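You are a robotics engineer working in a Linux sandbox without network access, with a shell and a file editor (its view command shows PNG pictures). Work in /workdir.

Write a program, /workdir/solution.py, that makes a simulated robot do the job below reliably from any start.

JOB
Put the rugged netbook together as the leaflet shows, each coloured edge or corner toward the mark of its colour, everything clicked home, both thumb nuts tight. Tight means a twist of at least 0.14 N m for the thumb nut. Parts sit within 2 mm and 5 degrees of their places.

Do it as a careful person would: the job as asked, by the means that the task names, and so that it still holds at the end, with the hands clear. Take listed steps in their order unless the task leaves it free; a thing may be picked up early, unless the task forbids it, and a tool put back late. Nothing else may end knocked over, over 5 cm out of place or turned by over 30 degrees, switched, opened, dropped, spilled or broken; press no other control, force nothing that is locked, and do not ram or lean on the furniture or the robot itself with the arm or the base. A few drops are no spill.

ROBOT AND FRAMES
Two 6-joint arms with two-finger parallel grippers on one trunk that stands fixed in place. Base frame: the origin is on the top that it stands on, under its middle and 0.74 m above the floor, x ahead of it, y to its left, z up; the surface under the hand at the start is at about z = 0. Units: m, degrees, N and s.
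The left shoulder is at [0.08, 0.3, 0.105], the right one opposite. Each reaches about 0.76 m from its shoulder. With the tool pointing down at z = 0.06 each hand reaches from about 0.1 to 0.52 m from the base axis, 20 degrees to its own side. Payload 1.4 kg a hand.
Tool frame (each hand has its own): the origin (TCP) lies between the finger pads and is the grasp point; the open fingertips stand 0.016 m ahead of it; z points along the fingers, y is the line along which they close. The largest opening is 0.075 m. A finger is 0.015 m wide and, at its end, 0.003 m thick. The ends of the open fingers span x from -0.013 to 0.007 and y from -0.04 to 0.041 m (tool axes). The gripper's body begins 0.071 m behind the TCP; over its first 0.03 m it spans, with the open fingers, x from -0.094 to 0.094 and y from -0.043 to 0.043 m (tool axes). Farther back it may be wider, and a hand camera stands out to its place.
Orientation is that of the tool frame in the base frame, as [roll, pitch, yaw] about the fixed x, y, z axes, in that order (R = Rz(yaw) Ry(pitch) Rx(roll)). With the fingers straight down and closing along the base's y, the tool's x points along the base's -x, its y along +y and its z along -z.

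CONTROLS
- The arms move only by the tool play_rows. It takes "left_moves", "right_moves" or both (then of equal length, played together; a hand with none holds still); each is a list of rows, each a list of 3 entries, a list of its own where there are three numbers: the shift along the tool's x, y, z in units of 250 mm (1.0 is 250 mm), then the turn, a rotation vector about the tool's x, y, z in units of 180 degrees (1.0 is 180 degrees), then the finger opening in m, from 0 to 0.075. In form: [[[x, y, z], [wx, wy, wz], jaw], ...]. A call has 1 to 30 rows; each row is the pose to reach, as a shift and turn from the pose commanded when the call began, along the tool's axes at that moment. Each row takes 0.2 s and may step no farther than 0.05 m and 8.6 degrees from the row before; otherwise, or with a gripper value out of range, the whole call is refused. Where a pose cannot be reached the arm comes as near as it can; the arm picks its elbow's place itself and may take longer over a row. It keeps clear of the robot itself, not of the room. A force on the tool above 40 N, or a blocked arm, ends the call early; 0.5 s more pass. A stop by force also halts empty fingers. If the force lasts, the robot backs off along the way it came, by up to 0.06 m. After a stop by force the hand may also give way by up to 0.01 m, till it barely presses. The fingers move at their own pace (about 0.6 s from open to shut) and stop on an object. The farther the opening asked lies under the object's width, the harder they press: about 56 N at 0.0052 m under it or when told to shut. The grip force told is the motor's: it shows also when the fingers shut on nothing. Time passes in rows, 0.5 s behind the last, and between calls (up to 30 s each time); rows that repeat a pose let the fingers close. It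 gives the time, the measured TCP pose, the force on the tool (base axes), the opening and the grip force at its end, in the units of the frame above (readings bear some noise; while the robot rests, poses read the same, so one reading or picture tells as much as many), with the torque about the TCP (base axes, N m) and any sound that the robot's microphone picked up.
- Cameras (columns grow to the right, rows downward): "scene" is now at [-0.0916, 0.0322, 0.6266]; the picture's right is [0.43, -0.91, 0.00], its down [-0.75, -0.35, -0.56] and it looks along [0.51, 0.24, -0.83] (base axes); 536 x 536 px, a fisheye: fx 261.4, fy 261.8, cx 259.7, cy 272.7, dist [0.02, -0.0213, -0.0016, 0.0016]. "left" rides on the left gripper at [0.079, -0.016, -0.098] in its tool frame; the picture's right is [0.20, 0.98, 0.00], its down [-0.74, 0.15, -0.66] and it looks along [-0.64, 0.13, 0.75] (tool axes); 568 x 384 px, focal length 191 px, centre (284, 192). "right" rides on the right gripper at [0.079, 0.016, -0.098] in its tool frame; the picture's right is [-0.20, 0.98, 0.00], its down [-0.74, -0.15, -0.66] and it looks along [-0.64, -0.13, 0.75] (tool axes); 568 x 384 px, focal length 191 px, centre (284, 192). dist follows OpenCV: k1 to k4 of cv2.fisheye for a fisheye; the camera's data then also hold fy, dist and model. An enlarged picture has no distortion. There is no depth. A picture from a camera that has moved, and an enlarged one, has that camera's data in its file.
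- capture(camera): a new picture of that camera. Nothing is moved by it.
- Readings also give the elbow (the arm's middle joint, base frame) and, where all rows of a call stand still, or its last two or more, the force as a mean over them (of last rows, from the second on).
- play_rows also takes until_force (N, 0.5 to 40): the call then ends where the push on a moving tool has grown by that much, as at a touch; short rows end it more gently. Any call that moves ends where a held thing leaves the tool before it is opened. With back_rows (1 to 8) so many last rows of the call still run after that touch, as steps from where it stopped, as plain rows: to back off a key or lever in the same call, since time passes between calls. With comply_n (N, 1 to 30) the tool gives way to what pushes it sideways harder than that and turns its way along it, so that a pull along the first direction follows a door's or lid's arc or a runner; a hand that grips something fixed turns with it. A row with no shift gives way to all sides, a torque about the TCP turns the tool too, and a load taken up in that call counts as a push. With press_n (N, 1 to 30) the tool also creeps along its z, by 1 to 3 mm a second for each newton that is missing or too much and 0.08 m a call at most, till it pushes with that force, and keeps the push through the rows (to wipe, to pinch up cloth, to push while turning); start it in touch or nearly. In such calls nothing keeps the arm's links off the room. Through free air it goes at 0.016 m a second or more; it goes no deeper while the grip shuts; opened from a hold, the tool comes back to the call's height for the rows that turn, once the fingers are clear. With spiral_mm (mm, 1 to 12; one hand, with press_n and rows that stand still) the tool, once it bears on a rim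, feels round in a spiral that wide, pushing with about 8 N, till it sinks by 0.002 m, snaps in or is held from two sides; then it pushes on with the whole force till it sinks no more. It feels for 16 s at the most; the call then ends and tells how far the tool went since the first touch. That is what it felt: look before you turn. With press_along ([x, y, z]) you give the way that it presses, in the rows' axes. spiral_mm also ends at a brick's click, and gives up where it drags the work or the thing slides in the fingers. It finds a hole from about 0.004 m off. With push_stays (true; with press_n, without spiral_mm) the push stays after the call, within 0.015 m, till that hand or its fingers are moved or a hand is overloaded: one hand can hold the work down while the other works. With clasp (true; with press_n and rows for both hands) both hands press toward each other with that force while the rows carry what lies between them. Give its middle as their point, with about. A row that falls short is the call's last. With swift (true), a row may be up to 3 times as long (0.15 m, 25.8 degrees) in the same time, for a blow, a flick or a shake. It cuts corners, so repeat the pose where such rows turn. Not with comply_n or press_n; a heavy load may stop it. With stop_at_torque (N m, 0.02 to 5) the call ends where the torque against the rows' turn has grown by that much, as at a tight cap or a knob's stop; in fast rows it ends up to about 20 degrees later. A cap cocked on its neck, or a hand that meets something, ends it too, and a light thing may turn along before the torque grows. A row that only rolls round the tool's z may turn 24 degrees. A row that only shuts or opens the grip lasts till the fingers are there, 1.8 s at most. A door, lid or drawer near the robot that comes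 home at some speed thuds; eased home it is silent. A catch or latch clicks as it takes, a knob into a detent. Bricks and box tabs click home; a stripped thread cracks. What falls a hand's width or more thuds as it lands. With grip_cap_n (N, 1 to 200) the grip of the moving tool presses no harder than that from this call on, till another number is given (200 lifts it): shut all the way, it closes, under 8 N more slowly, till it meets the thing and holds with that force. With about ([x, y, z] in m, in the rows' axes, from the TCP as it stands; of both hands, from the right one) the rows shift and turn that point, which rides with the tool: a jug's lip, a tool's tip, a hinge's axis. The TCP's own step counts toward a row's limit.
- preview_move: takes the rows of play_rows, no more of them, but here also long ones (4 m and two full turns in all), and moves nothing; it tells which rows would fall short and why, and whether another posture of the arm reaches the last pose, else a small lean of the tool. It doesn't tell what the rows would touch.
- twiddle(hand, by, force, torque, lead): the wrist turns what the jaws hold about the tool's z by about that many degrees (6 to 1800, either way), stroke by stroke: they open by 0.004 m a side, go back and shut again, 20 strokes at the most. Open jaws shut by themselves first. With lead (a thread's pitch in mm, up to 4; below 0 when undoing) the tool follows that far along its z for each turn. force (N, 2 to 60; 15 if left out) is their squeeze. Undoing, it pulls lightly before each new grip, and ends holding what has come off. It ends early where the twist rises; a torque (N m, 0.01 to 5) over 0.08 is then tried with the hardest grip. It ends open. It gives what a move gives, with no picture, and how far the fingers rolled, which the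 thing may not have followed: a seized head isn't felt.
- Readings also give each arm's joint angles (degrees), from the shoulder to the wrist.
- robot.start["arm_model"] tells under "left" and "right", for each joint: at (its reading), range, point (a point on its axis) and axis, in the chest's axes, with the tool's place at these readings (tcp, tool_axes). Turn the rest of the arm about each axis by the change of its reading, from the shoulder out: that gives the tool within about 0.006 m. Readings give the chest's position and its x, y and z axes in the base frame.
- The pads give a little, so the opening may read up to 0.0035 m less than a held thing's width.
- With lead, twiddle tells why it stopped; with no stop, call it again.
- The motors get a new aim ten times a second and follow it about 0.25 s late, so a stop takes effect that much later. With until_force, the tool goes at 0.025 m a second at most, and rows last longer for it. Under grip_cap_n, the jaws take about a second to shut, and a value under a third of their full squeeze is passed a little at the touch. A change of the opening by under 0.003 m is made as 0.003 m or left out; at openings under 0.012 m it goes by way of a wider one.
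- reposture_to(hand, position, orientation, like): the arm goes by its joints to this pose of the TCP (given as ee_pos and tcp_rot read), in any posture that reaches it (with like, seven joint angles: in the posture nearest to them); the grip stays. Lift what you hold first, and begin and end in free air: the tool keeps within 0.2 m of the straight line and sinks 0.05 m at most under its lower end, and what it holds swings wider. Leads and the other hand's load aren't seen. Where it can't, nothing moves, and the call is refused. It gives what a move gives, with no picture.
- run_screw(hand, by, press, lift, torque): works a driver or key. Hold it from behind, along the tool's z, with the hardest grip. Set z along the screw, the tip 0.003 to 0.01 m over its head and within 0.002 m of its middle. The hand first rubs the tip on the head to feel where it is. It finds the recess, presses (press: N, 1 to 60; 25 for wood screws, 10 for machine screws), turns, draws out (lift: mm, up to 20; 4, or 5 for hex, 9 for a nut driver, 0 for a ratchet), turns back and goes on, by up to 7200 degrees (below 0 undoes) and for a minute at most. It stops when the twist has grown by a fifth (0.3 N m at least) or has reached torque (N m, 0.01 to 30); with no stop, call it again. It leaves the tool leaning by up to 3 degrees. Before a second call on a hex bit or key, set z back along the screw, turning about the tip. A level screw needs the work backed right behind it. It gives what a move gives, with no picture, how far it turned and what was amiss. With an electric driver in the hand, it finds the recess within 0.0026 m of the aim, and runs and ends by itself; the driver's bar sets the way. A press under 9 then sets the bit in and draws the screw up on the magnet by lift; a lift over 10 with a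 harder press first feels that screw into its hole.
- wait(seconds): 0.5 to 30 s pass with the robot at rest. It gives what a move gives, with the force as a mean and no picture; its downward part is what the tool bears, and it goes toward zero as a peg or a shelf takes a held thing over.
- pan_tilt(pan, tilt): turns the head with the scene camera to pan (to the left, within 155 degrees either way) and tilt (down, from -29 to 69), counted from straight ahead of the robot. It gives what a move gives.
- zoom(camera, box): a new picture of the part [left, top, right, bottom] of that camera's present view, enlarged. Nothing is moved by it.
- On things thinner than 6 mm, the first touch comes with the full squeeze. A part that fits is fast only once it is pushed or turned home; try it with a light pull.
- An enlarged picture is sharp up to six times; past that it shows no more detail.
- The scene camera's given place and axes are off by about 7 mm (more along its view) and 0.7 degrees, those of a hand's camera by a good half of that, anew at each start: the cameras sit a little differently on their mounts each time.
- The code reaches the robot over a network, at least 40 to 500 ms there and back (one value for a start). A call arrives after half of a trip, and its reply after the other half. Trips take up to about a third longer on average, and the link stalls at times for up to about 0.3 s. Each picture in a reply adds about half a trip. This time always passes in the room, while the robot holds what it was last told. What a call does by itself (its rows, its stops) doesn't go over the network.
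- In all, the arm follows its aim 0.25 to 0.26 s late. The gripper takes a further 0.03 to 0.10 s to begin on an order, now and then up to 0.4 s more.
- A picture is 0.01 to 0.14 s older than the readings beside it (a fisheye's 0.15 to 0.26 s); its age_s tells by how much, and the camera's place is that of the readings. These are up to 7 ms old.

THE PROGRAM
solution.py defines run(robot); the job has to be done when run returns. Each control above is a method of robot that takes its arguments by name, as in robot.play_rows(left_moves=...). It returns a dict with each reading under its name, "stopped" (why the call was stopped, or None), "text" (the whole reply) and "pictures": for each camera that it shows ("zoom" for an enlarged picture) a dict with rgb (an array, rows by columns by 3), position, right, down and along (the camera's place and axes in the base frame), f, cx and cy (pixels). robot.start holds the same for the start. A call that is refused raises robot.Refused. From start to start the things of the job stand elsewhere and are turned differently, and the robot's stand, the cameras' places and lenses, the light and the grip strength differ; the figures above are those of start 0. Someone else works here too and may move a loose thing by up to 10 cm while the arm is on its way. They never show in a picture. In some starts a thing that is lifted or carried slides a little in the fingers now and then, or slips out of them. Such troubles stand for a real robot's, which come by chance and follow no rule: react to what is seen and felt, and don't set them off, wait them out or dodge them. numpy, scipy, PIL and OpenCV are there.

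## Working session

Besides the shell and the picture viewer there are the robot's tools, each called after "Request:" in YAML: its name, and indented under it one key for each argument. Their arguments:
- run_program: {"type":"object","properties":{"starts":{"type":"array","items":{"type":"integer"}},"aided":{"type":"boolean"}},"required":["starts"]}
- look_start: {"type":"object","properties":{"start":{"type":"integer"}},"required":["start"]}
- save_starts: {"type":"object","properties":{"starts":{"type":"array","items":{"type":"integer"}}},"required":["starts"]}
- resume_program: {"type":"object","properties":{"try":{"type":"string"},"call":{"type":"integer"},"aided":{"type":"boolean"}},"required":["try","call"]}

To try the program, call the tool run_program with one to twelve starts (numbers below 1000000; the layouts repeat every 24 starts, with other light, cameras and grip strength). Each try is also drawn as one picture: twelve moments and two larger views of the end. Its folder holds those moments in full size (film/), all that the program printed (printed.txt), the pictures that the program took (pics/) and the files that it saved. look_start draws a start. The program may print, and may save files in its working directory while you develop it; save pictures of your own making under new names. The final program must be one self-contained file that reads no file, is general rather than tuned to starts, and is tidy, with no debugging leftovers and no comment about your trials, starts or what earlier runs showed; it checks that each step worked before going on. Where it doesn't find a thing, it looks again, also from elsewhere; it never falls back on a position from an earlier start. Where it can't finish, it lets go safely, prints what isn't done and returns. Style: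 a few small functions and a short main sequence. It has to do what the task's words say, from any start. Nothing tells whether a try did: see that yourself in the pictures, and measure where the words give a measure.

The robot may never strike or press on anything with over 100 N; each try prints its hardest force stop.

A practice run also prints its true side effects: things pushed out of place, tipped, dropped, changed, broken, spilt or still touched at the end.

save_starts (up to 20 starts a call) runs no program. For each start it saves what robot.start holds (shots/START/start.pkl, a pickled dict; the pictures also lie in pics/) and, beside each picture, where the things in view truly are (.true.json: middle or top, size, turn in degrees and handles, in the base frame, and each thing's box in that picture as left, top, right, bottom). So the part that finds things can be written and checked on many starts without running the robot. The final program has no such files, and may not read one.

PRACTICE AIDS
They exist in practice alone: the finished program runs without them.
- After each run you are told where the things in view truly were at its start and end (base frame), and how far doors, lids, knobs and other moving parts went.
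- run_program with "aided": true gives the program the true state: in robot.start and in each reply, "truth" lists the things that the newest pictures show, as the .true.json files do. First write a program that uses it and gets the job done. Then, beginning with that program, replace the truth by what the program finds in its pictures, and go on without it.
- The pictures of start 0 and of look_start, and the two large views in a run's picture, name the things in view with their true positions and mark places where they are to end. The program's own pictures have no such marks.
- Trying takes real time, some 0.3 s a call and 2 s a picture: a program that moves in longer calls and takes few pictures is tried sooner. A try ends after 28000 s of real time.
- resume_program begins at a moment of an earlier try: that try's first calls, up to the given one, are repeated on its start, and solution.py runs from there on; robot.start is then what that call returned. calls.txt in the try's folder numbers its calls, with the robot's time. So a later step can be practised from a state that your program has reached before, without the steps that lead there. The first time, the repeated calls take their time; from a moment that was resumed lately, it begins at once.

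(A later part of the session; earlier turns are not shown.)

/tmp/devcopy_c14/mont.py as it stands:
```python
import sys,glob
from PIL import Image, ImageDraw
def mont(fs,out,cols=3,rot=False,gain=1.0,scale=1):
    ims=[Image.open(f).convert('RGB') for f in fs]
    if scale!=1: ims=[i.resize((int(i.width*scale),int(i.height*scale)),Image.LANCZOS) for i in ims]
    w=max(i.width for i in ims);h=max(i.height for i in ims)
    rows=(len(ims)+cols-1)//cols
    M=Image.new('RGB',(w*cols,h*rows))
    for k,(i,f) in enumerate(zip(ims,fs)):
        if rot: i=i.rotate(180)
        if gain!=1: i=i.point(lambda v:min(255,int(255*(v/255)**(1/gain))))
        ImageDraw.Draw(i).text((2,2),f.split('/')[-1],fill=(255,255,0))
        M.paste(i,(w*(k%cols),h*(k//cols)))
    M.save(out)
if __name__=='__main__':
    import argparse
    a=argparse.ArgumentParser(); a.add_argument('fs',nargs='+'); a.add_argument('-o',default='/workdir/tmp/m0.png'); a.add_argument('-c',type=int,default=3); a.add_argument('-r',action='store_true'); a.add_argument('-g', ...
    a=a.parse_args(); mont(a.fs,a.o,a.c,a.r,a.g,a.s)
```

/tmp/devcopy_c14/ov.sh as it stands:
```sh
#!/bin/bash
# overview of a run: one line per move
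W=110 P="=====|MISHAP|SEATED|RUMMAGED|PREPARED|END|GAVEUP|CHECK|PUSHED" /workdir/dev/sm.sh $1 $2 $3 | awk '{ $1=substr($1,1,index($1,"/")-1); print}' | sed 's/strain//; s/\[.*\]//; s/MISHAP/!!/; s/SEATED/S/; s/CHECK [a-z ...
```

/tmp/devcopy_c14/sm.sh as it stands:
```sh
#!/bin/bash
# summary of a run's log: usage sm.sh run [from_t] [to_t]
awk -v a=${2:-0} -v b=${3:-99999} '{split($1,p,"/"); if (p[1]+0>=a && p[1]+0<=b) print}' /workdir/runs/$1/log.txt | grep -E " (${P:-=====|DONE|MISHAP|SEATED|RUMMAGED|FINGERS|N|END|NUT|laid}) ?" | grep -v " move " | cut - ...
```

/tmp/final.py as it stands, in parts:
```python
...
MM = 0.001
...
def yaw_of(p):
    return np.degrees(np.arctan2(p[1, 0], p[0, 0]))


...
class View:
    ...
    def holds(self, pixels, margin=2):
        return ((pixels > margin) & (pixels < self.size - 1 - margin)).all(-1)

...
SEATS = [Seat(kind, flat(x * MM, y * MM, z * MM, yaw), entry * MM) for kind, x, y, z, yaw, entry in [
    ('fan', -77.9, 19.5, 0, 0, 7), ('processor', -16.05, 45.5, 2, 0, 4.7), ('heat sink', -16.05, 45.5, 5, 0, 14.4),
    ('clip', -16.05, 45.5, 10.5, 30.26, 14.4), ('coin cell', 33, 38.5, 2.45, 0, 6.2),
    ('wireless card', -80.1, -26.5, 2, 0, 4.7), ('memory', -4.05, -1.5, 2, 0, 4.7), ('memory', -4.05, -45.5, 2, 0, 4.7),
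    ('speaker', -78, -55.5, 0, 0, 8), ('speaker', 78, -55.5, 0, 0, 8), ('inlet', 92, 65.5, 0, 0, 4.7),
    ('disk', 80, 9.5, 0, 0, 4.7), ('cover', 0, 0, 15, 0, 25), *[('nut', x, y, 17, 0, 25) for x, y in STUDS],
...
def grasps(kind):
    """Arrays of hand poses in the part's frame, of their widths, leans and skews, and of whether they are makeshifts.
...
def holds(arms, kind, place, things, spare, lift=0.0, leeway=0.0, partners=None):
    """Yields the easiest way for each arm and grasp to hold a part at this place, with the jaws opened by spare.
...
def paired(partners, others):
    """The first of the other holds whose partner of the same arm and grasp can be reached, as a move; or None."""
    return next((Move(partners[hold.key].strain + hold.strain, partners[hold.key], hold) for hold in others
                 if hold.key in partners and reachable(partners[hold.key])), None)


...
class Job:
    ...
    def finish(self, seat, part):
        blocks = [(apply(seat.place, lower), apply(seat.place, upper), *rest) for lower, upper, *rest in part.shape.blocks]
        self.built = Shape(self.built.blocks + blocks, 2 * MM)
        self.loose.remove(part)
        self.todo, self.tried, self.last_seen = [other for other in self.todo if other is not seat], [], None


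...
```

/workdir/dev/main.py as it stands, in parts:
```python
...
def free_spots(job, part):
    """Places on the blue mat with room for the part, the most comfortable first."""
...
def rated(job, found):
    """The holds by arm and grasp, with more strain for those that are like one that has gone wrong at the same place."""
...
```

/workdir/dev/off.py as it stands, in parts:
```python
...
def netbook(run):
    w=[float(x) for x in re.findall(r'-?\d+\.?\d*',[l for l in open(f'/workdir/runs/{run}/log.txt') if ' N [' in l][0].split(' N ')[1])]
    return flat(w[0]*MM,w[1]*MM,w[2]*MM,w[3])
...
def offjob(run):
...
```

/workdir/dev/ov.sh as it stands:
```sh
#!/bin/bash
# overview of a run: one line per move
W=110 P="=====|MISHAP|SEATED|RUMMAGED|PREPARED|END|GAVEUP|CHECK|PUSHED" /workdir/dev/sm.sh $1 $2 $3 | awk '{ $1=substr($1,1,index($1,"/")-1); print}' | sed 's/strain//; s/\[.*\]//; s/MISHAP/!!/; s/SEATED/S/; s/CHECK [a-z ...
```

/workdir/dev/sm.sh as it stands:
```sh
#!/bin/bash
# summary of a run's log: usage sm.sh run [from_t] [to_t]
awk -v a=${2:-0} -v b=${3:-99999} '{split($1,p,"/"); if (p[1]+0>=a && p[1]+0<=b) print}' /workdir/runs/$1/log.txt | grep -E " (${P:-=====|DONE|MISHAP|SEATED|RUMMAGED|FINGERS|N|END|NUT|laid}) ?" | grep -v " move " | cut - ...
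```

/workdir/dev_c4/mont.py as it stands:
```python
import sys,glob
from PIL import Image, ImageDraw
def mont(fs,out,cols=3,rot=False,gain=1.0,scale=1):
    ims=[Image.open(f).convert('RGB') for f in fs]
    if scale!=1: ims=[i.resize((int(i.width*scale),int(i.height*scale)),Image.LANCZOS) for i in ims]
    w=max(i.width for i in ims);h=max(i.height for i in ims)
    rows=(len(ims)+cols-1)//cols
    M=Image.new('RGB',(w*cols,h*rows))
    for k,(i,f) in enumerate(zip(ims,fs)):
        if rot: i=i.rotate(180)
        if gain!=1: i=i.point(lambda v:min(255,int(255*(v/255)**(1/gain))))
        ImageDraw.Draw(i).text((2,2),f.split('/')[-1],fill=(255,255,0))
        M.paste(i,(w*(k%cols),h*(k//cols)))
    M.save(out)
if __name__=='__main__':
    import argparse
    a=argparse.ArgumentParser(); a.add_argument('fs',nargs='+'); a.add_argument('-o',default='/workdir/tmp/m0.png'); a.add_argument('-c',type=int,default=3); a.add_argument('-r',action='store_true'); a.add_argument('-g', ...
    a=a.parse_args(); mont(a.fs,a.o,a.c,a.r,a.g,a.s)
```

Request:
run_program:
  starts: [11,19,46,32]

```text
start 11: the program ran to its end; ended at 2454 s after 1166 calls; force stops 1, the hardest at 40 N; side effects: none; picture: runs/030_start11/film.png
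truly, at the start (base frame, m): processor middle [0.242, -0.057, 0.014], turned -1.0 degrees; blower fan middle [0.49, 0.412, 0.006], turned 150.0 degrees; copper heat sink middle [0.566, -0.222, 0.003], turned 93.0 degrees; slim disk middle [0.483, 0.212, 0.005], turned -16.0 degrees; charging inlet middle [0.461, -0.156, 0.006], turned 100.0 degrees; speaker middle [0.472, 0.045, 0.006], turned -82.0 degrees; speaker middle [0.491, -0.087, 0.006], turned 178.0 degrees; service cover middle [0.205, 0.526, 0.006], turned 114.0 degrees; spring clip middle [0.254, -0.243, 0.014], turned -31.0 degrees; blue memory board middle [0.308, -0.078, 0.014], turned -91.0 degrees; blue memory board middle [0.307, -0.183, 0.014], turned -91.0 degrees; wireless card middle [0.241, -0.127, 0.014], turned -91.0 degrees; coin cell middle [0.24, -0.187, 0.014], turned -91.0 degrees; thumb nut middle [0.351, -0.313, 0.005], turned 83.0 degrees; thumb nut middle [0.267, -0.345, 0.005], turned 173.0 degrees; netbook battery middle [0.384, 0.482, 0.01], turned 96.0 degrees
truly, at the end (base frame, m): service cover middle [0.29, 0.149, 0.044], turned -90.0 degrees; thumb nut middle [0.358, 0.114, 0.045], turned -81.0 degrees; thumb nut middle [0.221, 0.113, 0.045], turned 126.0 degrees; netbook battery middle [0.398, 0.15, 0.03], turned -90.0 degrees; rubber foot middle [0.408, 0.013, 0.045], turned 120.0 degrees; rubber foot middle [0.224, 0.012, 0.045], turned 156.0 degrees
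the left arm was stopped: stopped in row 4 (left hand): the force on the tool passed its limit at 40 N (the readings are from after the stop); the commanded pose is now the measured one
the foot doesn't lie in its seat

start 19: the program ran to its end; ended at 4884 s after 2176 calls; force stops 0; side effects: none; picture: runs/030_start19/film.png
truly, at the start (base frame, m): processor middle [0.189, -0.015, 0.014], turned 0.0 degrees; blower fan middle [0.507, 0.461, 0.006], turned -102.0 degrees; copper heat sink middle [0.365, -0.165, 0.007], turned -93.0 degrees; slim disk middle [0.431, 0.216, 0.005], turned -19.0 degrees; charging inlet middle [0.408, 0.039, 0.006], turned 57.0 degrees; speaker middle [0.578, -0.111, 0.006], turned -113.0 degrees; speaker middle [0.449, -0.044, 0.006], turned -118.0 degrees; service cover middle [0.127, 0.562, 0.006], turned 133.0 degrees; spring clip middle [0.204, -0.2, 0.014], turned -30.0 degrees; blue memory board middle [0.256, -0.035, 0.014], turned -90.0 degrees; blue memory board middle [0.256, -0.14, 0.014], turned -90.0 degrees; wireless card middle [0.189, -0.085, 0.014], turned -90.0 degrees; coin cell middle [0.189, -0.145, 0.014], turned -90.0 degrees; thumb nut middle [0.181, -0.275, 0.005], turned 63.0 degrees; thumb nut middle [0.022, -0.179, 0.005], turned -90.0 degrees; netbook battery middle [0.37, 0.5, 0.01], turned -87.0 degrees
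truly, at the end (base frame, m): copper heat sink middle [0.424, -0.323, 0.003], turned 134.0 degrees; service cover middle [0.241, 0.201, 0.044], turned -90.0 degrees; thumb nut middle [0.309, 0.164, 0.045], turned 24.0 degrees; thumb nut middle [0.022, -0.179, 0.005], turned -90.0 degrees; netbook battery middle [0.348, 0.2, 0.03], turned -90.0 degrees; rubber foot middle [0.358, 0.063, 0.045], turned 146.0 degrees; rubber foot middle [0.174, 0.063, 0.045], turned -93.0 degrees; rugged netbook middle [0.265, 0.2, 0.025], turned -90.0 degrees
the fingers didn't close on the heat sink as they should
the fingers didn't close on the heat sink as they should
the fingers didn't close on the heat sink as they should
the heat sink gets no nearer to its seat
the right arm was stopped: stopped in row 7 (right hand): the held thing left the tool; the commanded pose is now the measured one
the heat sink gets no nearer to its seat
the heat sink gets no nearer to its seat
the heat sink gets no nearer to its seat
GAVEUP heat sink
the left arm was stopped: left hand out of reach, approached as far as the arm can
the cover doesn't go into its seat
the left arm was stopped: stopped in row 9 (left hand): the held thing left the tool; the commanded pose is now the measured one
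the left arm was stopped: left hand out of reach, approached as far as the arm can
the left arm was stopped: left hand out of reach, approached as far as the arm can
the left arm was stopped: left hand out of reach, approached as far as the arm can
the left arm was stopped: left hand out of reach, approached as far as the arm can
the left arm was stopped: left hand out of reach, approached as far as the arm can
the left arm was stopped: left hand out of reach, approached as far as the arm can
the left arm was stopped: left hand out of reach, approached as far as the arm can
the left arm was stopped: left hand out of reach, approached as far as the arm can
GAVEUP nut

start 46: the program ran to its end; ended at 3104 s after 1310 calls; force stops 0; side effects: none; picture: runs/030_start46/film.png
truly, at the start (base frame, m): processor middle [0.237, -0.051, 0.014], turned 0.0 degrees; blower fan middle [0.497, 0.337, 0.006], turned -91.0 degrees; copper heat sink middle [0.612, -0.233, 0.003], turned -93.0 degrees; slim disk middle [0.479, 0.176, 0.005], turned -153.0 degrees; charging inlet middle [0.463, -0.172, 0.006], turned 137.0 degrees; speaker middle [0.462, 0.002, 0.006], turned -95.0 degrees; speaker middle [0.501, -0.071, 0.006], turned -70.0 degrees; service cover middle [0.202, 0.51, 0.006], turned 89.0 degrees; spring clip middle [0.251, -0.236, 0.014], turned -30.0 degrees; blue memory board middle [0.304, -0.071, 0.014], turned -90.0 degrees; blue memory board middle [0.303, -0.176, 0.014], turned -90.0 degrees; wireless card middle [0.237, -0.121, 0.014], turned -90.0 degrees; thumb nut middle [0.158, -0.245, 0.005], turned 39.0 degrees; thumb nut middle [0.519, -0.265, 0.005], turned -31.0 degrees; netbook battery middle [0.411, 0.444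, 0.01], turned -89.0 degrees; rubber foot middle [0.344, 0.544, 0.007], turned -107.0 degrees
truly, at the end (base frame, m): service cover middle [0.291, 0.149, 0.044], turned -90.0 degrees; thumb nut middle [0.222, 0.113, 0.045], turned -120.0 degrees; thumb nut middle [0.359, 0.114, 0.045], turned 142.0 degrees; netbook battery middle [0.399, 0.15, 0.03], turned -90.0 degrees; rubber foot middle [0.224, 0.286, 0.045], turned -106.0 degrees; rubber foot middle [0.409, 0.013, 0.045], turned 3.0 degrees; rubber foot middle [0.225, 0.012, 0.045], turned 130.0 degrees; rugged netbook middle [0.316, 0.15, 0.025], turned -90.0 degrees
the wireless card isn't seen between the fingers
the foot doesn't lie in its seat

start 32: the program ran to its end; ended at 2940 s after 1289 calls; force stops 0; side effects: none; picture: runs/030_start32/film.png
truly, at the start (base frame, m): processor middle [0.214, -0.066, 0.014], turned -6.0 degrees; blower fan middle [0.484, 0.28, 0.006], turned -77.0 degrees; copper heat sink middle [0.363, -0.122, 0.008], turned 106.0 degrees; slim disk middle [0.481, 0.175, 0.005], turned 2.0 degrees; speaker middle [0.517, 0.071, 0.006], turned 85.0 degrees; speaker middle [0.465, 0.031, 0.006], turned -61.0 degrees; service cover middle [0.216, 0.498, 0.006], turned 174.0 degrees; spring clip middle [0.209, -0.252, 0.014], turned -36.0 degrees; blue memory board middle [0.279, -0.093, 0.014], turned -96.0 degrees; blue memory board middle [0.268, -0.198, 0.014], turned -96.0 degrees; wireless card middle [0.207, -0.136, 0.014], turned -96.0 degrees; coin cell middle [0.2, -0.195, 0.014], turned -96.0 degrees; thumb nut middle [0.6, -0.26, 0.005], turned 16.0 degrees; thumb nut middle [0.319, -0.334, 0.005], turned -107.0 degrees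; netbook battery middle [0.435, 0.45, 0.01], turned -94.0 degrees; rubber foot middle [0.31, 0.345, 0.007], turned 93.0 degrees
truly, at the end (base frame, m): service cover middle [0.291, 0.151, 0.044], turned -90.0 degrees; thumb nut middle [0.222, 0.114, 0.045], turned 38.0 degrees; netbook battery middle [0.398, 0.151, 0.03], turned -90.0 degrees; rubber foot middle [0.223, 0.287, 0.045], turned -85.0 degrees; rubber foot middle [0.409, 0.014, 0.045], turned 9.0 degrees; rubber foot middle [0.225, 0.013, 0.045], turned 104.0 degrees
the coin cell is held too low
the speaker doesn't go into its seat
```

```bash
cd /workdir/dev; for s in 11 19; do echo == $s; X=330 ./ov.sh 030_start$s; done
```

```text
== 11
121 PREPARED 
121 fan left 50.0 2.2 2.1 lean 0.0|S 0 0.2 0.8 7.0|C 0.3 -0.3 0.4 +
210 processor left 35.0 1.4 3.1 lean 0.0|S 0 0.3 0.7 2.7|C 0.4 0.2 0.5 +
256 heat sink right 40.0 3.8 1.5 lean 5.0
333 heat sink left 40.0 1.4 2.9 lean 0.0|S 0 0.3 -0.8 9.4|C 1.8 0.8 1.2 +
392 clip right 10.8 3.3 6.6 lean 20.0|S 0 1.6 1.3 1.9|S 1 0.1 0.9 1.9|C 0.8 3.0 0.9 +|P 1.7 +
510 coin cell left 20.0 3.5 6.5 lean 15.0|S 0 0.6 -0.5 -1.2|C 0.3 0.7 0.1 +|P 0.2 +
566 wireless card left 30.0 2.1 3.6 lean 5.0|S 0 1.0 1.5 0.7|C 0.9 2.0 0.1 +|P 0.8 +
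630 memory left 67.8 1.7 3.1 lean 5.0|S 0 0.3 -0.1 1.5|C 0.1 1.3 1.1 +|P 1.6 +
687 memory right 67.8 1.3 1.8 lean 0.0
735 memory left 29.9 1.4 2.7 lean 0.0|S 0 1.4 1.4 1.5|S 1 0.3 0.1 1.5|C 0.7 2.4 1.6 +|P 1.3 +
832 speaker left 15.8 3.3 5.0 lean 10.0|S 0 1.0 -0.4 8.0|C 0.5 -0.7 0.2 +
880 speaker right 56.0 2.4 2.7 lean 0.0|S 0 0.7 0.5 8.0|C 0.6 -0.2 1.0 +
945 inlet right 13.6 1.7 1.5 lean 5.0
989 inlet left 13.6 1.4 2.8 lean 0.0|S 0 0.3 1.0 1.7|C 1.0 1.3 1.0 +|P -0.0 -|C 0.5 0.5 1.7 +
1066 disk left 54.0 1.6 2.2 lean 0.0|S 0 0.8 0.7 4.7|C 0.7 0.0 0.2 +
1112 cover left 13.0 1.4 1.3 lean 0.0|S 0 1.0 0.0 10.0|C 1.0 0.0 0.1 +
1170 nut right 19.6 1.8 4.2 lean 10.0|S 0 0.7 0.3 4.0
1572 nut right 19.6 1.5 1.8 lean 0.0|S 0 0.3 -0.1 4.0
1967 battery left 47.4 1.4 2.6 lean 0.0|S 0 0.6 1.8 12.8|C 1.6 8.6 0.8 -|P 4.6 -|C 0.5 3.7 0.6 +|!! the force on the tool passed its limi
2063 foot left 18.0 1.4 2.3 lean 0.0|S 0 1.7 3.6 3.1
2136 foot left 18.0 1.6 1.7 lean 0.0|S 0 0.9 2.5 3.1|S 1 0.5 2.0 3.1|C 4.4 1.1 6.9 -|!! the foot doesn't lie in its seat
2241 foot left 18.0 5.9 5.5 lean 5.0|S 0 2.4 0.0 3.1|C 0.4 0.3 0.7 +|P 0.0 +
2307 foot left 18.0 3.7 3.2 lean 15.0|S 0 0.9 -0.8 3.1
2368 foot left 18.0 10.2 7.2 lean 35.0|S 0 0.6 1.7 3.1|END
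== 19
129 PREPARED 
129 fan left 50.0 2.9 4.3 lean 5.0|S 0 0.5 0.2 7.0|C 0.3 -0.3 0.0 +
236 processor left 35.0 1.4 3.2 lean 0.0|S 0 0.2 -0.3 2.7|C 0.4 0.2 0.4 +
287 heat sink right 40.0 7.5 19.9 lean 30.0|!! the fingers didn't close on the heat sink as they sho
351 heat sink right 40.0 4.9 1.4 lean 0.0|!! the fingers didn't close on the heat sink as they sho
399 heat sink right 40.0 11.4 1.4 lean 0.0
460 heat sink right 40.0 7.7 19.9 lean 30.0|!! the fingers didn't close on the heat sink as they sho
502 heat sink right 60.0 2.9 1.4 lean 0.0
551 heat sink right 60.0 2.9 1.4 lean 0.0
594 heat sink right 60.0 2.9 1.4 lean 0.0
636 heat sink right 60.0 2.9 1.4 lean 0.0
680 heat sink right 60.0 2.9 1.4 lean 0.0
725 heat sink right 60.0 2.9 1.4 lean 0.0
771 heat sink right 60.0 2.9 1.4 lean 0.0
814 heat sink right 60.0 2.9 1.4 lean 0.0|!! the heat sink gets no nearer to its seat
869 heat sink right 60.0 2.9 1.4 lean 0.0
918 heat sink right 60.0 2.9 1.4 lean 0.0|!! the held thing left the tool; the co|RUMMAGED afar heat sink 1.4 126.8|RUMMAGED heat sink 1.3 
986 heat sink right 40.0 6.4 1.4 lean 0.0
1066 heat sink right 40.0 6.4 1.4 lean 0.0
1112 heat sink right 40.0 6.4 1.4 lean 0.0
1160 heat sink right 40.0 6.4 1.4 lean 0.0
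1201 heat sink right 40.0 6.4 1.4 lean 0.0
1250 heat sink right 40.0 6.4 1.4 lean 0.0
1300 heat sink right 40.0 6.4 1.4 lean 0.0
1348 heat sink right 40.0 6.4 1.4 lean 0.0|!! the heat sink gets no nearer to its seat
1408 heat sink right 40.0 6.4 1.4 lean 0.0
1466 heat sink right 40.0 6.4 1.4 lean 0.0
1516 heat sink right 40.0 6.4 1.4 lean 0.0
1565 heat sink right 40.0 6.4 1.4 lean 0.0
1610 heat sink right 40.0 6.4 1.4 lean 0.0
1654 heat sink right 40.0 6.4 1.4 lean 0.0
1703 heat sink right 40.0 6.4 1.4 lean 0.0
1749 heat sink right 40.0 6.4 1.4 lean 0.0|!! the heat sink gets no nearer to its seat
1808 heat sink right 40.0 6.4 1.4 lean 0.0
1863 heat sink right 40.0 6.4 1.4 lean 0.0
1910 heat sink right 40.0 6.4 1.4 lean 0.0
1958 heat sink right 40.0 6.4 1.4 lean 0.0
2007 heat sink right 40.0 6.4 1.4 lean 0.0
2052 heat sink right 40.0 6.4 1.4 lean 0.0
2096 heat sink right 40.0 6.4 1.4 lean 0.0
2142 heat sink right 40.0 6.4 1.4 lean 0.0|!! the heat sink gets no nearer to its seat|GAVEUP heat sink
2204 clip right 10.8 1.8 1.6 lean 0.0
2216 clip right 10.8 1.8 1.6 lean 0.0
2259 clip left 10.8 1.6 1.4 lean 0.0|S 0 0.5 0.1 1.9|C 1.0 2.7 1.2 +|P 1.4 +
2334 coin cell left 20.0 2.4 6.4 lean 15.0
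2349 coin cell left 20.0 2.9 6.4 lean 15.0|!! left hand out of reach, approached as far as the arm
2391 coin cell right 20.0 3.1 7.8 lean 15.0|S 0 0.1 0.3 -0.2|C 1.1 1.8 0.4 +|P 1.7 +
2488 wireless card left 30.0 3.4 6.4 lean 20.0|S 0 0.4 1.0 0.7|C 0.4 2.8 0.1 +|P 1.1 +
2557 memory left 29.9 1.4 2.8 lean 0.0|S 0 0.4 0.0 1.5|C 0.6 2.2 1.7 +|P 1.1 +
2630 memory left 67.8 4.5 4.6 lean 0.0
2645 memory right 29.9 7.8 15.6 lean 30.0|S 0 0.4 0.1 1.0|C 0.7 2.5 1.6 +|P 1.7 +
2743 speaker left 56.0 4.4 4.1 lean 20.0
2797 speaker left 15.8 4.4 7.2 lean 25.0|S 0 0.3 0.2 8.0|C 0.4 -0.5 0.3 +
2860 speaker right 56.0 8.7 7.5 lean 30.0
2922 speaker right 15.8 1.6 2.9 lean 5.0|S 0 0.9 0.2 8.0|C 0.6 -0.5 0.1 +
2972 inlet right 13.6 2.8 2.9 lean 10.0
3034 inlet left 13.6 2.8 3.7 lean 10.0|S 0 1.0 1.1 1.7|C 0.6 1.0 1.1 +|P 0.2 -|C 0.3 0.2 1.6 +
3120 disk left 54.0 1.5 2.2 lean 0.0|S 0 0.8 1.1 4.7|C 0.6 -0.2 0.2 +
3175 cover left 13.0 1.4 1.4 lean 0.0|S 0 0.4 11.8 10.0|S 1 1.9 12.4 10.0|S 2 1.9 13.0 10.0|S 3 2.9 12.2 10.0|S 4 4.3 12.2 10.0|S 5 5.5 11.8 10.0|!! the cover doesn't go into its seat
3458 cover left 13.0 1.4 7.9 lean 0.0|S 0 1.8 11.4 10.0|S 1 2.3 11.5 10.0|S 2 3.2 12.0 10.0|S 3 3.0 12.3 10.0|S 4 3.9 11.8 10.0|S 5 0.6 2.0 10.0|C 0.1 0.3 0.2 +
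3676 nut right 19.6 4.9 4.3 lean 20.0|S 0 1.0 1.2 4.0|!! nut the held thing left the tool; the
4158 nut left 19.6 9.8 7.2 lean 35.0|!! left hand out of reach, approached as far as the arm
4195 nut left 19.6 16.2 7.2 lean 35.0|!! left hand out of reach, approached as far as the arm
4239 nut left 19.6 22.7 7.2 lean 35.0|!! left hand out of reach, approached as far as the arm
4284 nut left 19.6 29.2 7.2 lean 35.0|!! left hand out of reach, approached as far as the arm
4329 nut left 19.6 35.7 7.2 lean 35.0|!! left hand out of reach, approached as far as the arm
4370 nut left 19.6 42.2 7.2 lean 35.0|!! left hand out of reach, approached as far as the arm
4414 nut left 19.6 48.7 7.2 lean 35.0|!! left hand out of reach, approached as far as the arm
4456 nut left 19.6 55.2 7.2 lean 35.0|!! left hand out of reach, approached as far as the arm|GAVEUP nut
4498 battery left 47.4 1.4 2.7 lean 0.0|S 0 0.5 1.6 11.8|C 0.8 7.2 1.8 -|P 4.4 -|C 1.5 7.1 2.0 +|P 3.8 +
4581 foot left 18.0 1.8 3.8 lean 10.0|S 0 0.3 0.7 3.1
4646 foot left 18.0 1.4 1.7 lean 0.0|S 0 0.0 0.7 3.1
4695 foot left 18.0 4.8 3.1 lean 15.0|S 0 0.7 0.0 3.1
4758 foot left 18.0 9.4 7.4 lean 30.0
4814 foot left 18.0 1.9 2.0 lean 5.0|S 0 1.4 -0.0 3.1|END
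```

View /workdir/runs/030_start19/film.png

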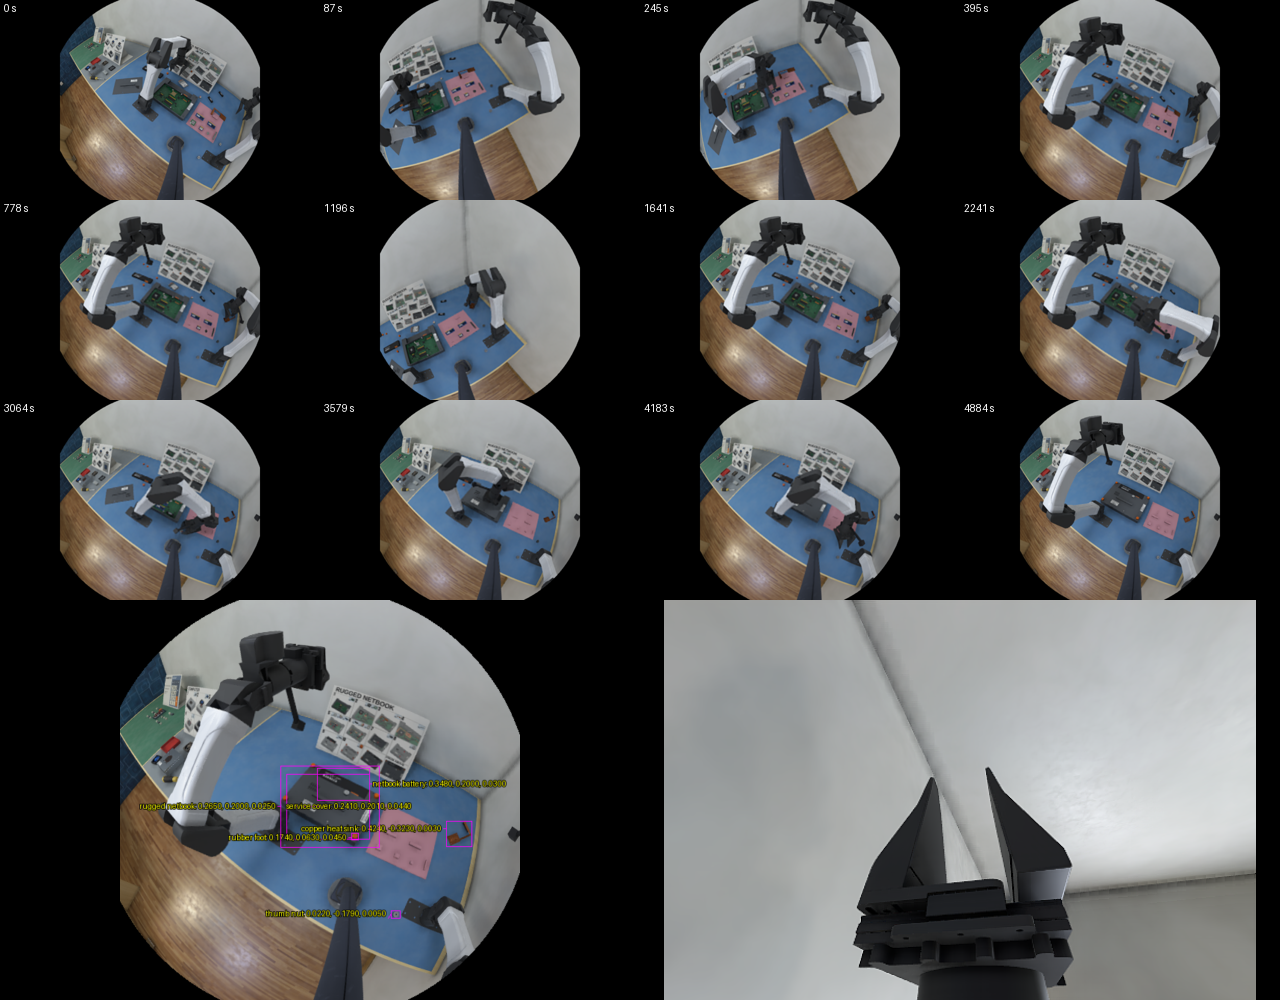

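```bash
cd /workdir/dev && for s in 46 32; do echo == $s; X=300 ./ov.sh 030_start$s | grep -E "!!|S 1|P .* -|RUMM|END|>"; done; P="direct|laid|gripped|locate|furniture|found" W=120 ./sm.sh 030_start19 0 700 | grep -v "fan\|proc"; grep -B3 -A3 "MISHAP the left arm was stopped: left hand out" ../runs/030_start19/log.txt | cut -c1-260 | head -24
```

```text
== 46
702 wireless card left 30.0 1.5 3.2 lean 0.0|!! the wireless card isn't seen between the fingers
1110 speaker left 15.8 3.1 3.4 lean 10.0|S 0 2.0 7.3 8.0|S 1 0.4 -1.0 8.0|C 0.3 -1.4 0.8 +
1357 inlet left 13.6 1.4 2.8 lean 0.0|S 0 1.3 1.3 3.2|S 1 0.8 0.6 3.2|C 0.6 0.7 1.1 +
2483 battery left 47.4 1.6 2.6 lean 0.0|S 0 0.8 2.0 12.3|C 0.7 7.9 1.3 -|P 4.6 -|C 0.7 2.6 0.3 +|P 3.2 +
2578 foot left 18.0 1.4 2.4 lean 0.0|S 0 1.4 1.1 3.1|C 2.9 1.7 23.0 -|P 3.3 -|C 3.1 1.2 23.4 -|P 2.7 -|C 4.1 1.8 23.5 -|!! the foot doesn't lie in its seat
2991 foot left 18.0 1.7 1.9 lean 5.0|S 0 2.3 4.4 3.1|S 1 1.4 -0.2 3.1|END
== 32
451 heat sink left 60.0 1.8 3.9 lean 5.0|S 0 0.1 11.2 9.4|S 1 1.6 1.9 9.4|C 1.0 0.1 0.3 +
692 coin cell left 20.0 3.1 6.5 lean 15.0|!! the coin cell is held too low
787 coin cell right 20.0 2.5 7.2 lean 15.0|S 0 1.4 0.6 -0.7|S 1 0.1 -0.6 -0.7|C 1.0 2.3 0.8 +|P 1.8 +
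1149 speaker left 15.8 5.1 3.3 lean 5.0|S 0 1.2 7.3 8.0|S 1 1.5 7.8 8.0|S 2 2.1 7.6 8.0|S 3 2.6 7.7 8.0|S 4 2.4 7.8 8.0|S 5 2.9 7.8 8.0|!! the speaker doesn't go into its seat
1603 inlet left 13.6 3.1 4.2 lean 10.0|S 0 0.7 1.8 3.2|C 0.6 1.6 1.1 +|P 0.3 -|C 0.2 0.9 1.7 +
2880 foot left 18.0 5.7 3.5 lean 20.0|S 0 0.8 -1.1 3.1|END
18/64 furniture 676.00 742.00 -414.00 [484.   206.24] [ 252. -102.] 0.00
129/149 furniture 688.00 766.00 -410.00 [496.   211.78] [262. -96.] 0.00
129/179 found nut 1.45 [ 177.92 -269.33   -0.  ] 0.01
129/179 found nut 1.45 [  21.87 -176.16   -0.  ] -0.01
129/179 found disk 1.45 [426.75 219.14  -0.  ] -17.53
129/179 found coin cell 1.44 [ 188.25 -137.77   12.  ] -0.02
129/179 found foot 1.43 [430.81 386.54  -0.  ] 0.04
129/179 found foot 1.43 [305.61 438.01  -0.  ] -0.15
129/179 found foot 1.42 [536.75 624.47  -0.  ] -0.05
129/179 found speaker 1.42 [442.66 -39.27  -0.  ] 63.17
129/179 found battery 1.41 [356.93 500.55  -0.01] -85.75
129/179 found clip 1.40 [ 204.82 -192.95   12.  ] 1.12
129/179 found speaker 1.39 [ 572.77 -103.23   -0.  ] 68.95
129/179 found inlet 1.37 [407.18  40.73  -0.  ] 57.61
129/179 found wireless card 1.33 [187.43 -78.37  12.  ] -88.67
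129/179 found memory 1.33 [253.35 -26.75  12.  ] -88.85
129/179 found memory 1.32 [ 255.45 -131.85   12.  ] -88.88
129/213 found foot 1.43 [527.62 566.15  -0.  ] -0.02
129/213 found heat sink 1.38 [ 377.81 -198.55    3.  ] -92.54
129/213 found cover 1.27 [119.87 559.83   0.01] 134.89
183/257 pic 1 locate
186/260 pic 2 locate
197/270 gripped [ 0.25  0.66  1.27 -1.75 -0.31  0.14] 49.00 50.00 58.80
248/339 pic 7 locate
256/345 gripped [-0.46  1.28  1.04 -0.24 -0.17 -0.17] 33.70 35.00 59.30
287/399 direct heat sink 79 71 27.57
316/427 locate heat sink 0.76 [-2.46  2.73 -2.59 -0.67  2.16  1.26] [ 380.65 -196.21    0.42]
316/427 pic 12 locate
319/431 locate heat sink 0.77 [-0.34 -0.37  0.02 -0.04 -0.07 -0.14] [ 380.28 -195.87    0.46]
319/431 pic 13 locate
336/448 gripped [ 2.61  2.72  2.16 -2.15 -0.74  0.83] 23.20 40.00 59.20
351/469 direct heat sink 77 71 34.14
368/483 locate heat sink 0.87 [ 0.01  5.9   1.25  0.08  0.27 -0.01] [ 386.19 -196.07    1.64]
368/483 pic 14 locate
386/502 gripped [-0.06  2.01  3.31 -2.5  -0.55  0.1 ] 23.20 40.00 58.70
399/521 direct heat sink 78 71 37.61
415/537 locate heat sink 0.87 [ 0.68  5.83  0.63  0.03 -0.05  0.13] [ 392.01 -196.92    2.17]
415/537 pic 15 locate
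431/554 gripped [-0.59  4.21  2.37 -0.97 -0.1   0.13] 38.90 40.00 59.70
456/587 laid [-0.88  0.64 -2.39 -0.52  0.47  0.23]
460/591 direct heat sink 44 71 27.70
470/605 locate heat sink 0.90 [-1.98  0.69 -4.25  1.64  2.49 -0.49] [ 390.75 -300.79   -1.86]
470/605 pic 16 locate
473/610 locate heat sink 0.74 [ 0.01 -0.43 -0.23  0.03  0.01  0.08] [ 391.05 -300.49   -2.11]
473/610 pic 17 locate
489/623 gripped [ 6.41  3.23  5.91  5.02 -3.16 -1.89] 6.70 40.00 59.40
502/640 direct heat sink 42 71 34.35
517/655 locate heat sink 0.81 [-5.88 -4.19  0.71 -0.54  0.92 -0.06] [ 398.16 -301.66   -1.26]
517/655 pic 18 locate
529/665 gripped [ 0.19  1.17  1.1   3.33 -0.08  0.14] 58.80 60.00 58.70
548/689 laid [-0.93  0.02 -1.84  0.05  0.54  0.09]
551/692 direct heat sink 43 71 34.23
558/702 locate heat sink 0.82 [-0.68  0.34 -2.3   1.12  3.44 -0.18] [ 389.58 -301.39   -1.21]
558/702 pic 19 locate
561/706 locate heat sink 0.76 [ 0.5  -0.96  0.31 -0.01 -0.14  0.18] [ 389.9  -300.34   -0.95]
561/706 pic 20 locate
572/715 gripped [ 0.94  0.22  1.01  3.13 -0.37  0.02] 58.80 60.00 59.00
591/740 laid [-0.31 -0.07 -1.67  0.08  0.44  0.1 ]
594/743 direct heat sink 44 71 34.23
601/753 locate heat sink 0.81 [-1.62  1.37 -2.1   1.19  3.38 -0.26] [ 390.02 -302.39   -1.14]
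601/753 pic 21 locate
604/757 locate heat sink 0.78 [ 0.86 -1.03  0.32 -0.11 -0.16  0.39] [ 390.14 -301.04   -0.89]
604/757 pic 22 locate
614/765 gripped [-0.98 -0.19  0.8   3.24 -0.13 -0.  ] 58.80 60.00 59.70
632/785 laid [-1.88 -0.07 -1.73  0.24  0.81 -0.  ]
636/788 direct heat sink 43 71 34.24
642/798 locate heat sink 0.82 [-0.98  0.44 -2.02  1.19  3.45 -0.31] [ 389.09 -302.38   -1.24]
642/798 pic 23 locate
646/802 locate heat sink 0.78 [ 0.54 -0.63  0.21 -0.07 -0.2   0.29] [ 389.15 -301.54   -1.08]
646/802 pic 24 locate
659/814 gripped [-0.34 -0.07  1.09  3.37 -0.26 -0.06] 58.80 60.00 59.40
676/837 laid [-1.86  0.45 -2.03  0.26  0.74  0.2 ]
680/841 direct heat sink 43 71 34.24
687/852 locate heat sink 0.80 [-0.16  0.43 -1.94  1.25  3.36 -0.25] [ 388.19 -301.43   -0.88]
687/852 pic 25 locate
692/858 locate heat sink 0.77 [ 0.2  -0.75  0.08 -0.1  -0.11  0.23] [ 388.57 -300.76   -0.83]
692/858 pic 26 locate
2370/2669 locate coin cell 0.85 [ 0.19  0.34  0.36 -0.   -0.11 -0.  ] [ 216.47 -150.68   12.25]
2370/2669 pic 99 locate
2371.9 REPLY {'left hand out of reach, approached as far as the arm can': "row 5 (row 5: the arm would meet the robot's body; short by 0.005 m and 0.0 degrees)"}
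2373/2671 MISHAP the left arm was stopped: left hand out of reach, approached as far as the arm can
2376/2673 move left 0 [-83.09, 43.22, 46.37, -93.48, 14.29, -99.38] [0.0, -0.54, -5.95, 6.39, 0.0, 0.0] [0.01, 0.17, -0.77, 0.13, 0.05, 0.09] [0.0, -1.0, -1.0, 1.0, 0.0, 0.0] [0.41, 1.31, 0.9, 0.99, 0.95, 0.7] [0.0, 0.0, 0.0, 0.0, 0.0, 0.0]
2376/2673 route 18.36 22
2388/2680 move left 1 [-9.99, 11.56, 80.07, -91.63, 0.0, -0.01] [73.1, -31.49, 32.94, 1.98, -14.24, 99.46] [0.12, 0.23, -0.28, 0.15, -0.1, 0.08] [1.0, -1.0, -1.0, 1.0, -1.0, 1.0] [0.41, 1.31, 0.9, 0.99, 0.95, 0.7] [0.0, 0.0, 0.0, 0.0, 0.0, 0.0]
--
4158/5194 ===== nut left 19.60 strain 9.80 7.24 lean 35.00
4158/5194 route 0.32 26
4178.2 REPLY {'left hand out of reach, approached as far as the arm can': "row 1 (row 1: the arm would meet the robot's body; short by 0.02 m and 2.0 degrees)"}
4179/5206 MISHAP the left arm was stopped: left hand out of reach, approached as far as the arm can
4183/5209 move left 0 [-72.5, 27.39, 74.1, -113.58, -33.23, 111.53] [0.0, -1.71, -4.48, 6.13, 0.0, 0.0] [0.01, 0.12, -0.13, -0.11, 0.02, 0.11] [0.0, -1.0, -1.0, 1.0, 0.0, 0.0] [0.44, 1.42, 0.94, 0.98, 1.08, 0.93] [0.0, 0.0, 0.0, 0.0, 0.0, 0.0]
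4183/5209 route 13.79 27
4192/5217 move left 1 [-9.99, 11.56, 80.07, -91.63, 0.0, -0.01] [62.51, -15.71, 5.84, 21.84, 33.25, -111.43] [0.08, -0.01, 0.27, -0.06, -0.2, 0.22] [1.0, -1.0, -1.0, 1.0, 1.0, -1.0] [0.44, 1.42, 0.94, 0.98, 1.08, 0.93] [0.0, 0.0, 0.0, 0.0, 0.0, 0.0]
--
4195/5235 ===== nut left 19.60 strain 16.26 7.24 lean 35.00
4212/5244 route 0.32 29
4221.4 REPLY {'left hand out of reach, approached as far as the arm can': "row 4 (row 4: the arm would meet the robot's body; short by 0.024 m and 3.0 degrees)"}
4222/5251 MISHAP the left arm was stopped: left hand out of reach, approached as far as the arm can
4226/5254 move left 0 [-72.42, 27.0, 74.82, -114.06, -33.07, 111.71] [0.0, -1.74, -4.45, 6.13, 0.0, 0.0] [0.04, 0.24, -0.17, -0.18, 0.01, 0.07] [0.0, -1.0, -1.0, 1.0, 0.0, 0.0] [0.44, 1.42, 0.94, 0.98, 1.08, 0.93] [0.0, 0.0, 0.0, 0.0, 0.0, 0.0]
4226/5254 route 15.42 27
4235/5260 move left 1 [-9.99, 11.56, 80.07, -91.63, 0.0, -0.01] [62.46, -15.21, 5.09, 22.25, 33.08, -111.65] [0.12, 0.24, 0.06, 0.0, -0.3, 0.08] [1.0, -1.0, -1.0, 1.0, 1.0, -1.0] [0.44, 1.42, 0.94, 0.98, 1.08, 0.93] [0.0, 0.0, 0.0, 0.0, 0.0, 0.0]
--
```

```bash
cd /workdir/dev && python3 mont.py ../runs/030_start19/ov/01[2-8]_*.jpg ../runs/030_start19/ov/020_*.jpg ../runs/030_start19/ov/035_*.jpg -c 3 -g 1.2 && echo ok; cat > t_19.py <<'E'
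from off import *
import main
job,V=offjob('030_start19')
for seat in SEATS[:2]: job.finish(seat,next(p for p in job.loose if p.kind==seat.kind))
seat=SEATS[2]; part=next(p for p in job.loose if p.kind=='heat sink')
things=job.things(part)
ends=rated(job,holds(job.arms,seat.kind,job.netbook@seat.place,things,3*MM,2.3*MM))
G=grasps('heat sink')
def d(h): n=h.key[1]; return '%s w%.0f x%.0f side%.0f lean%d sk%.0f s%.1f'%(h.arm.side[0],h.width*1e3,h.grasp[0,3]*1e3,yaw_of(h.grasp),G[2][n],np.degrees(G[3][n]),h.strain)
print(job.netbook[:3,3]); print([d(h) for h in sorted(ends.values(),key=lambda h:h.strain)[:14]]); print([d(h) for h in sorted(ends.values(),key=lambda h:h.strain) if h.arm.side=='right'][:6])
spots=free_spots(job,part); print(len(spots)); print([(int(s[0,3]*1e3),int(s[1,3]*1e3),int(yaw_of(s))) for s in spots][:200:4])
ok=[(s,m) for s in spots if (m:=paired(ends,holds(job.arms,'heat sink',s,things,8*MM,partners=ends)))]
print(len(ok)); 
for s,m in ok[:: max(1,len(ok)//40)]: print(int(s[0,3]*1e3),int(s[1,3]*1e3),int(yaw_of(s)),'%.1f'%m.strain,d(m.end), 'right can:',any(True for h in holds(job.arms[1:],'heat sink',s,things,8*MM)))
E
timeout 500 python3 t_19.py
```

```text
ok
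[0.23 0.2  0.02]
['l w40 x-7 side0 lean5 sk0 s3.0', 'l w40 x10 side0 lean0 sk0 s3.0', 'l w40 x-6 side0 lean0 sk0 s3.1', 'l w40 x10 side180 lean0 sk0 s3.2', 'l w40 x-6 side180 lean0 sk0 s3.2', 'l w40 x-7 side180 lean-5 sk0 s3.4', 'l w40 x-5 side180 lean5 sk0 s3.4', 'l w40 x-5 side0 lean-5 sk0 s3.4', 'l w40 x11 side0 lean-5 sk0 s3.4', 'l w40 x11 side180 lean5 sk0 s3.4', 'l w40 x-8 side0 lean10 sk0 s3.4', 'l w40 x9 side0 lean5 sk0 s3.5', 'l w60 x0 side90 lean0 sk0 s3.8', 'l w60 x-0 side90 lean5 sk0 s3.9']
['r w40 x6 side180 lean-30 sk0 s20.0', 'r w40 x6 side180 lean-35 sk0 s24.7', 'r w40 x-10 side180 lean-35 sk0 s24.7', 'r w40 x-10 side180 lean-40 sk0 s30.9', 'r w40 x6 side180 lean-40 sk0 s31.4', 'r w40 x-10 side180 lean-45 sk0 s38.4']
150
[(360, -270, 0), (360, -300, 180), (360, -330, 0), (329, -300, 0), (390, -270, 180), (329, -330, 180), (390, -300, 180), (329, -360, 180), (390, -330, 0), (420, -240, 90), (420, -270, 45), (420, -270, -135), (270, -300, 180), (420, -300, -135), (449, -180, 90), (449, -210, 45), (449, -210, -135), (420, -330, -135), (449, -240, 135), (270, -360, 180), (449, -270, 90), (449, -270, -90), (449, -300, 0), (449, -300, -90), (480, -150, 135), (480, -180, 90), (480, -210, 135), (449, -330, -135), (480, -240, 90), (480, -240, -90), (480, -270, 90), (480, -270, -90), (480, -300, 135), (480, -300, -45), (480, -330, -135), (480, -360, 180), (480, 479, 180), (449, 569, 90)]
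76
360 -270 180 28.9 r w40 x6 side180 lean-30 sk0 s8.9 right can: True
360 -300 135 28.0 r w40 x6 side180 lean-30 sk0 s8.0 right can: True
360 -300 180 29.1 r w40 x6 side180 lean-30 sk0 s9.0 right can: True
360 -300 -135 29.5 r w40 x6 side180 lean-30 sk0 s9.5 right can: True
360 -330 180 28.9 r w40 x6 side180 lean-30 sk0 s8.9 right can: True
329 -300 135 28.5 r w40 x6 side180 lean-30 sk0 s8.5 right can: True
390 -270 180 28.0 r w40 x6 side180 lean-30 sk0 s8.0 right can: True
390 -270 -135 27.8 r w40 x6 side180 lean-30 sk0 s7.8 right can: True
360 -360 180 29.0 r w40 x6 side180 lean-30 sk0 s8.9 right can: True
390 -300 135 27.8 r w40 x6 side180 lean-30 sk0 s7.8 right can: True
390 -300 180 28.1 r w40 x6 side180 lean-30 sk0 s8.0 right can: True
390 -300 -135 29.3 r w40 x6 side180 lean-30 sk0 s9.3 right can: True
390 -330 180 28.0 r w40 x6 side180 lean-30 sk0 s8.0 right can: True
420 -240 90 28.3 r w40 x6 side180 lean-30 sk0 s8.2 right can: True
420 -270 90 27.9 r w40 x6 side180 lean-30 sk0 s7.9 right can: True
420 -270 135 27.7 r w40 x6 side180 lean-30 sk0 s7.6 right can: True
420 -270 180 27.8 r w40 x6 side180 lean-30 sk0 s7.8 right can: True
420 -270 -135 27.7 r w40 x6 side180 lean-30 sk0 s7.7 right can: True
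390 -360 180 28.4 r w40 x6 side180 lean-30 sk0 s8.4 right can: True
420 -300 135 27.7 r w40 x6 side180 lean-30 sk0 s7.7 right can: True
420 -300 180 27.8 r w40 x6 side180 lean-30 sk0 s7.8 right can: True
420 -300 -135 29.2 r w40 x6 side180 lean-30 sk0 s9.2 right can: True
449 -150 135 27.6 r w40 x6 side180 lean-30 sk0 s7.6 right can: True
449 -150 -135 27.6 r w40 x6 side180 lean-30 sk0 s7.6 right can: True
449 -180 135 27.6 r w40 x6 side180 lean-30 sk0 s7.6 right can: True
449 -210 90 28.8 r w40 x6 side180 lean-30 sk0 s8.8 right can: True
449 -210 135 27.6 r w40 x6 side180 lean-30 sk0 s7.6 right can: True
449 -210 180 27.7 r w40 x6 side180 lean-30 sk0 s7.6 right can: True
449 -210 -135 27.6 r w40 x6 side180 lean-30 sk0 s7.6 right can: True
449 -210 -90 27.6 r w40 x6 side180 lean-30 sk0 s7.6 right can: True
420 -330 180 27.8 r w40 x6 side180 lean-30 sk0 s7.8 right can: True
449 -240 90 28.1 r w40 x6 side180 lean-30 sk0 s8.1 right can: True
449 -240 135 27.6 r w40 x6 side180 lean-30 sk0 s7.6 right can: True
449 -240 180 27.7 r w40 x6 side180 lean-30 sk0 s7.7 right can: True
449 -240 -135 27.6 r w40 x6 side180 lean-30 sk0 s7.6 right can: True
449 -240 -90 27.7 r w40 x6 side180 lean-30 sk0 s7.6 right can: True
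449 -270 90 27.9 r w40 x6 side180 lean-30 sk0 s7.9 right can: True
449 -270 135 27.6 r w40 x6 side180 lean-30 sk0 s7.6 right can: True
449 -270 180 27.7 r w40 x6 side180 lean-30 sk0 s7.7 right can: True
449 -270 -135 27.6 r w40 x6 side180 lean-30 sk0 s7.6 right can: True
449 -270 -90 28.7 r w40 x6 side180 lean-30 sk0 s8.7 right can: True
420 -360 180 28.2 r w40 x6 side180 lean-30 sk0 s8.2 right can: True
449 -300 135 27.6 r w40 x6 side180 lean-30 sk0 s7.6 right can: True
449 -300 180 27.7 r w40 x6 side180 lean-30 sk0 s7.7 right can: True
449 -300 -135 29.2 r w40 x6 side180 lean-30 sk0 s9.1 right can: True
480 -150 135 27.6 r w40 x6 side180 lean-30 sk0 s7.6 right can: True
480 -180 135 27.6 r w40 x6 side180 lean-30 sk0 s7.6 right can: True
480 -210 90 28.5 r w40 x6 side180 lean-30 sk0 s8.4 right can: True
480 -210 135 27.6 r w40 x6 side180 lean-30 sk0 s7.6 right can: True
480 -210 -90 27.7 r w40 x6 side180 lean-30 sk0 s7.7 right can: True
449 -330 180 27.7 r w40 x6 side180 lean-30 sk0 s7.7 right can: True
480 -240 90 28.0 r w40 x6 side180 lean-30 sk0 s8.0 right can: True
480 -240 135 27.6 r w40 x6 side180 lean-30 sk0 s7.6 right can: True
480 -240 180 27.6 r w40 x6 side180 lean-30 sk0 s7.6 right can: True
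480 -240 -135 27.6 r w40 x6 side180 lean-30 sk0 s7.6 right can: True
480 -240 -90 27.7 r w40 x6 side180 lean-30 sk0 s7.7 right can: True
480 -270 90 27.9 r w40 x6 side180 lean-30 sk0 s7.8 right can: True
480 -270 135 27.6 r w40 x6 side180 lean-30 sk0 s7.6 right can: True
480 -270 180 27.6 r w40 x6 side180 lean-30 sk0 s7.6 right can: True
480 -270 -135 27.6 r w40 x6 side180 lean-30 sk0 s7.6 right can: True
480 -270 -90 28.8 r w40 x6 side180 lean-30 sk0 s8.8 right can: True
449 -360 180 28.1 r w40 x6 side180 lean-30 sk0 s8.1 right can: True
480 -300 135 27.6 r w40 x6 side180 lean-30 sk0 s7.6 right can: True
480 -300 180 27.6 r w40 x6 side180 lean-30 sk0 s7.6 right can: True
480 -300 -135 29.1 r w40 x6 side180 lean-30 sk0 s9.1 right can: True
480 -330 180 27.6 r w40 x6 side180 lean-30 sk0 s7.6 right can: True
480 -360 180 28.0 r w40 x6 side180 lean-30 sk0 s8.0 right can: True
449 479 180 6.6 l w40 x9 side180 lean-5 sk0 s2.5 right can: False
449 479 -90 4.8 l w40 x10 side180 lean0 sk0 s1.6 right can: False
449 509 -90 4.8 l w40 x10 side180 lean0 sk0 s1.6 right can: False
480 479 180 8.6 l w60 x0 side90 lean-5 sk0 s4.4 right can: False
449 539 135 4.6 l w40 x10 side0 lean0 sk0 s1.6 right can: False
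449 539 -90 5.4 l w40 x10 side180 lean0 sk0 s2.2 right can: False
480 509 180 6.8 l w40 x9 side180 lean-5 sk0 s2.8 right can: False
449 569 90 6.4 l w40 x-5 side0 lean-5 sk0 s3.0 right can: False
449 569 -90 6.8 l w40 x9 side180 lean-5 sk0 s2.8 right can: False
```

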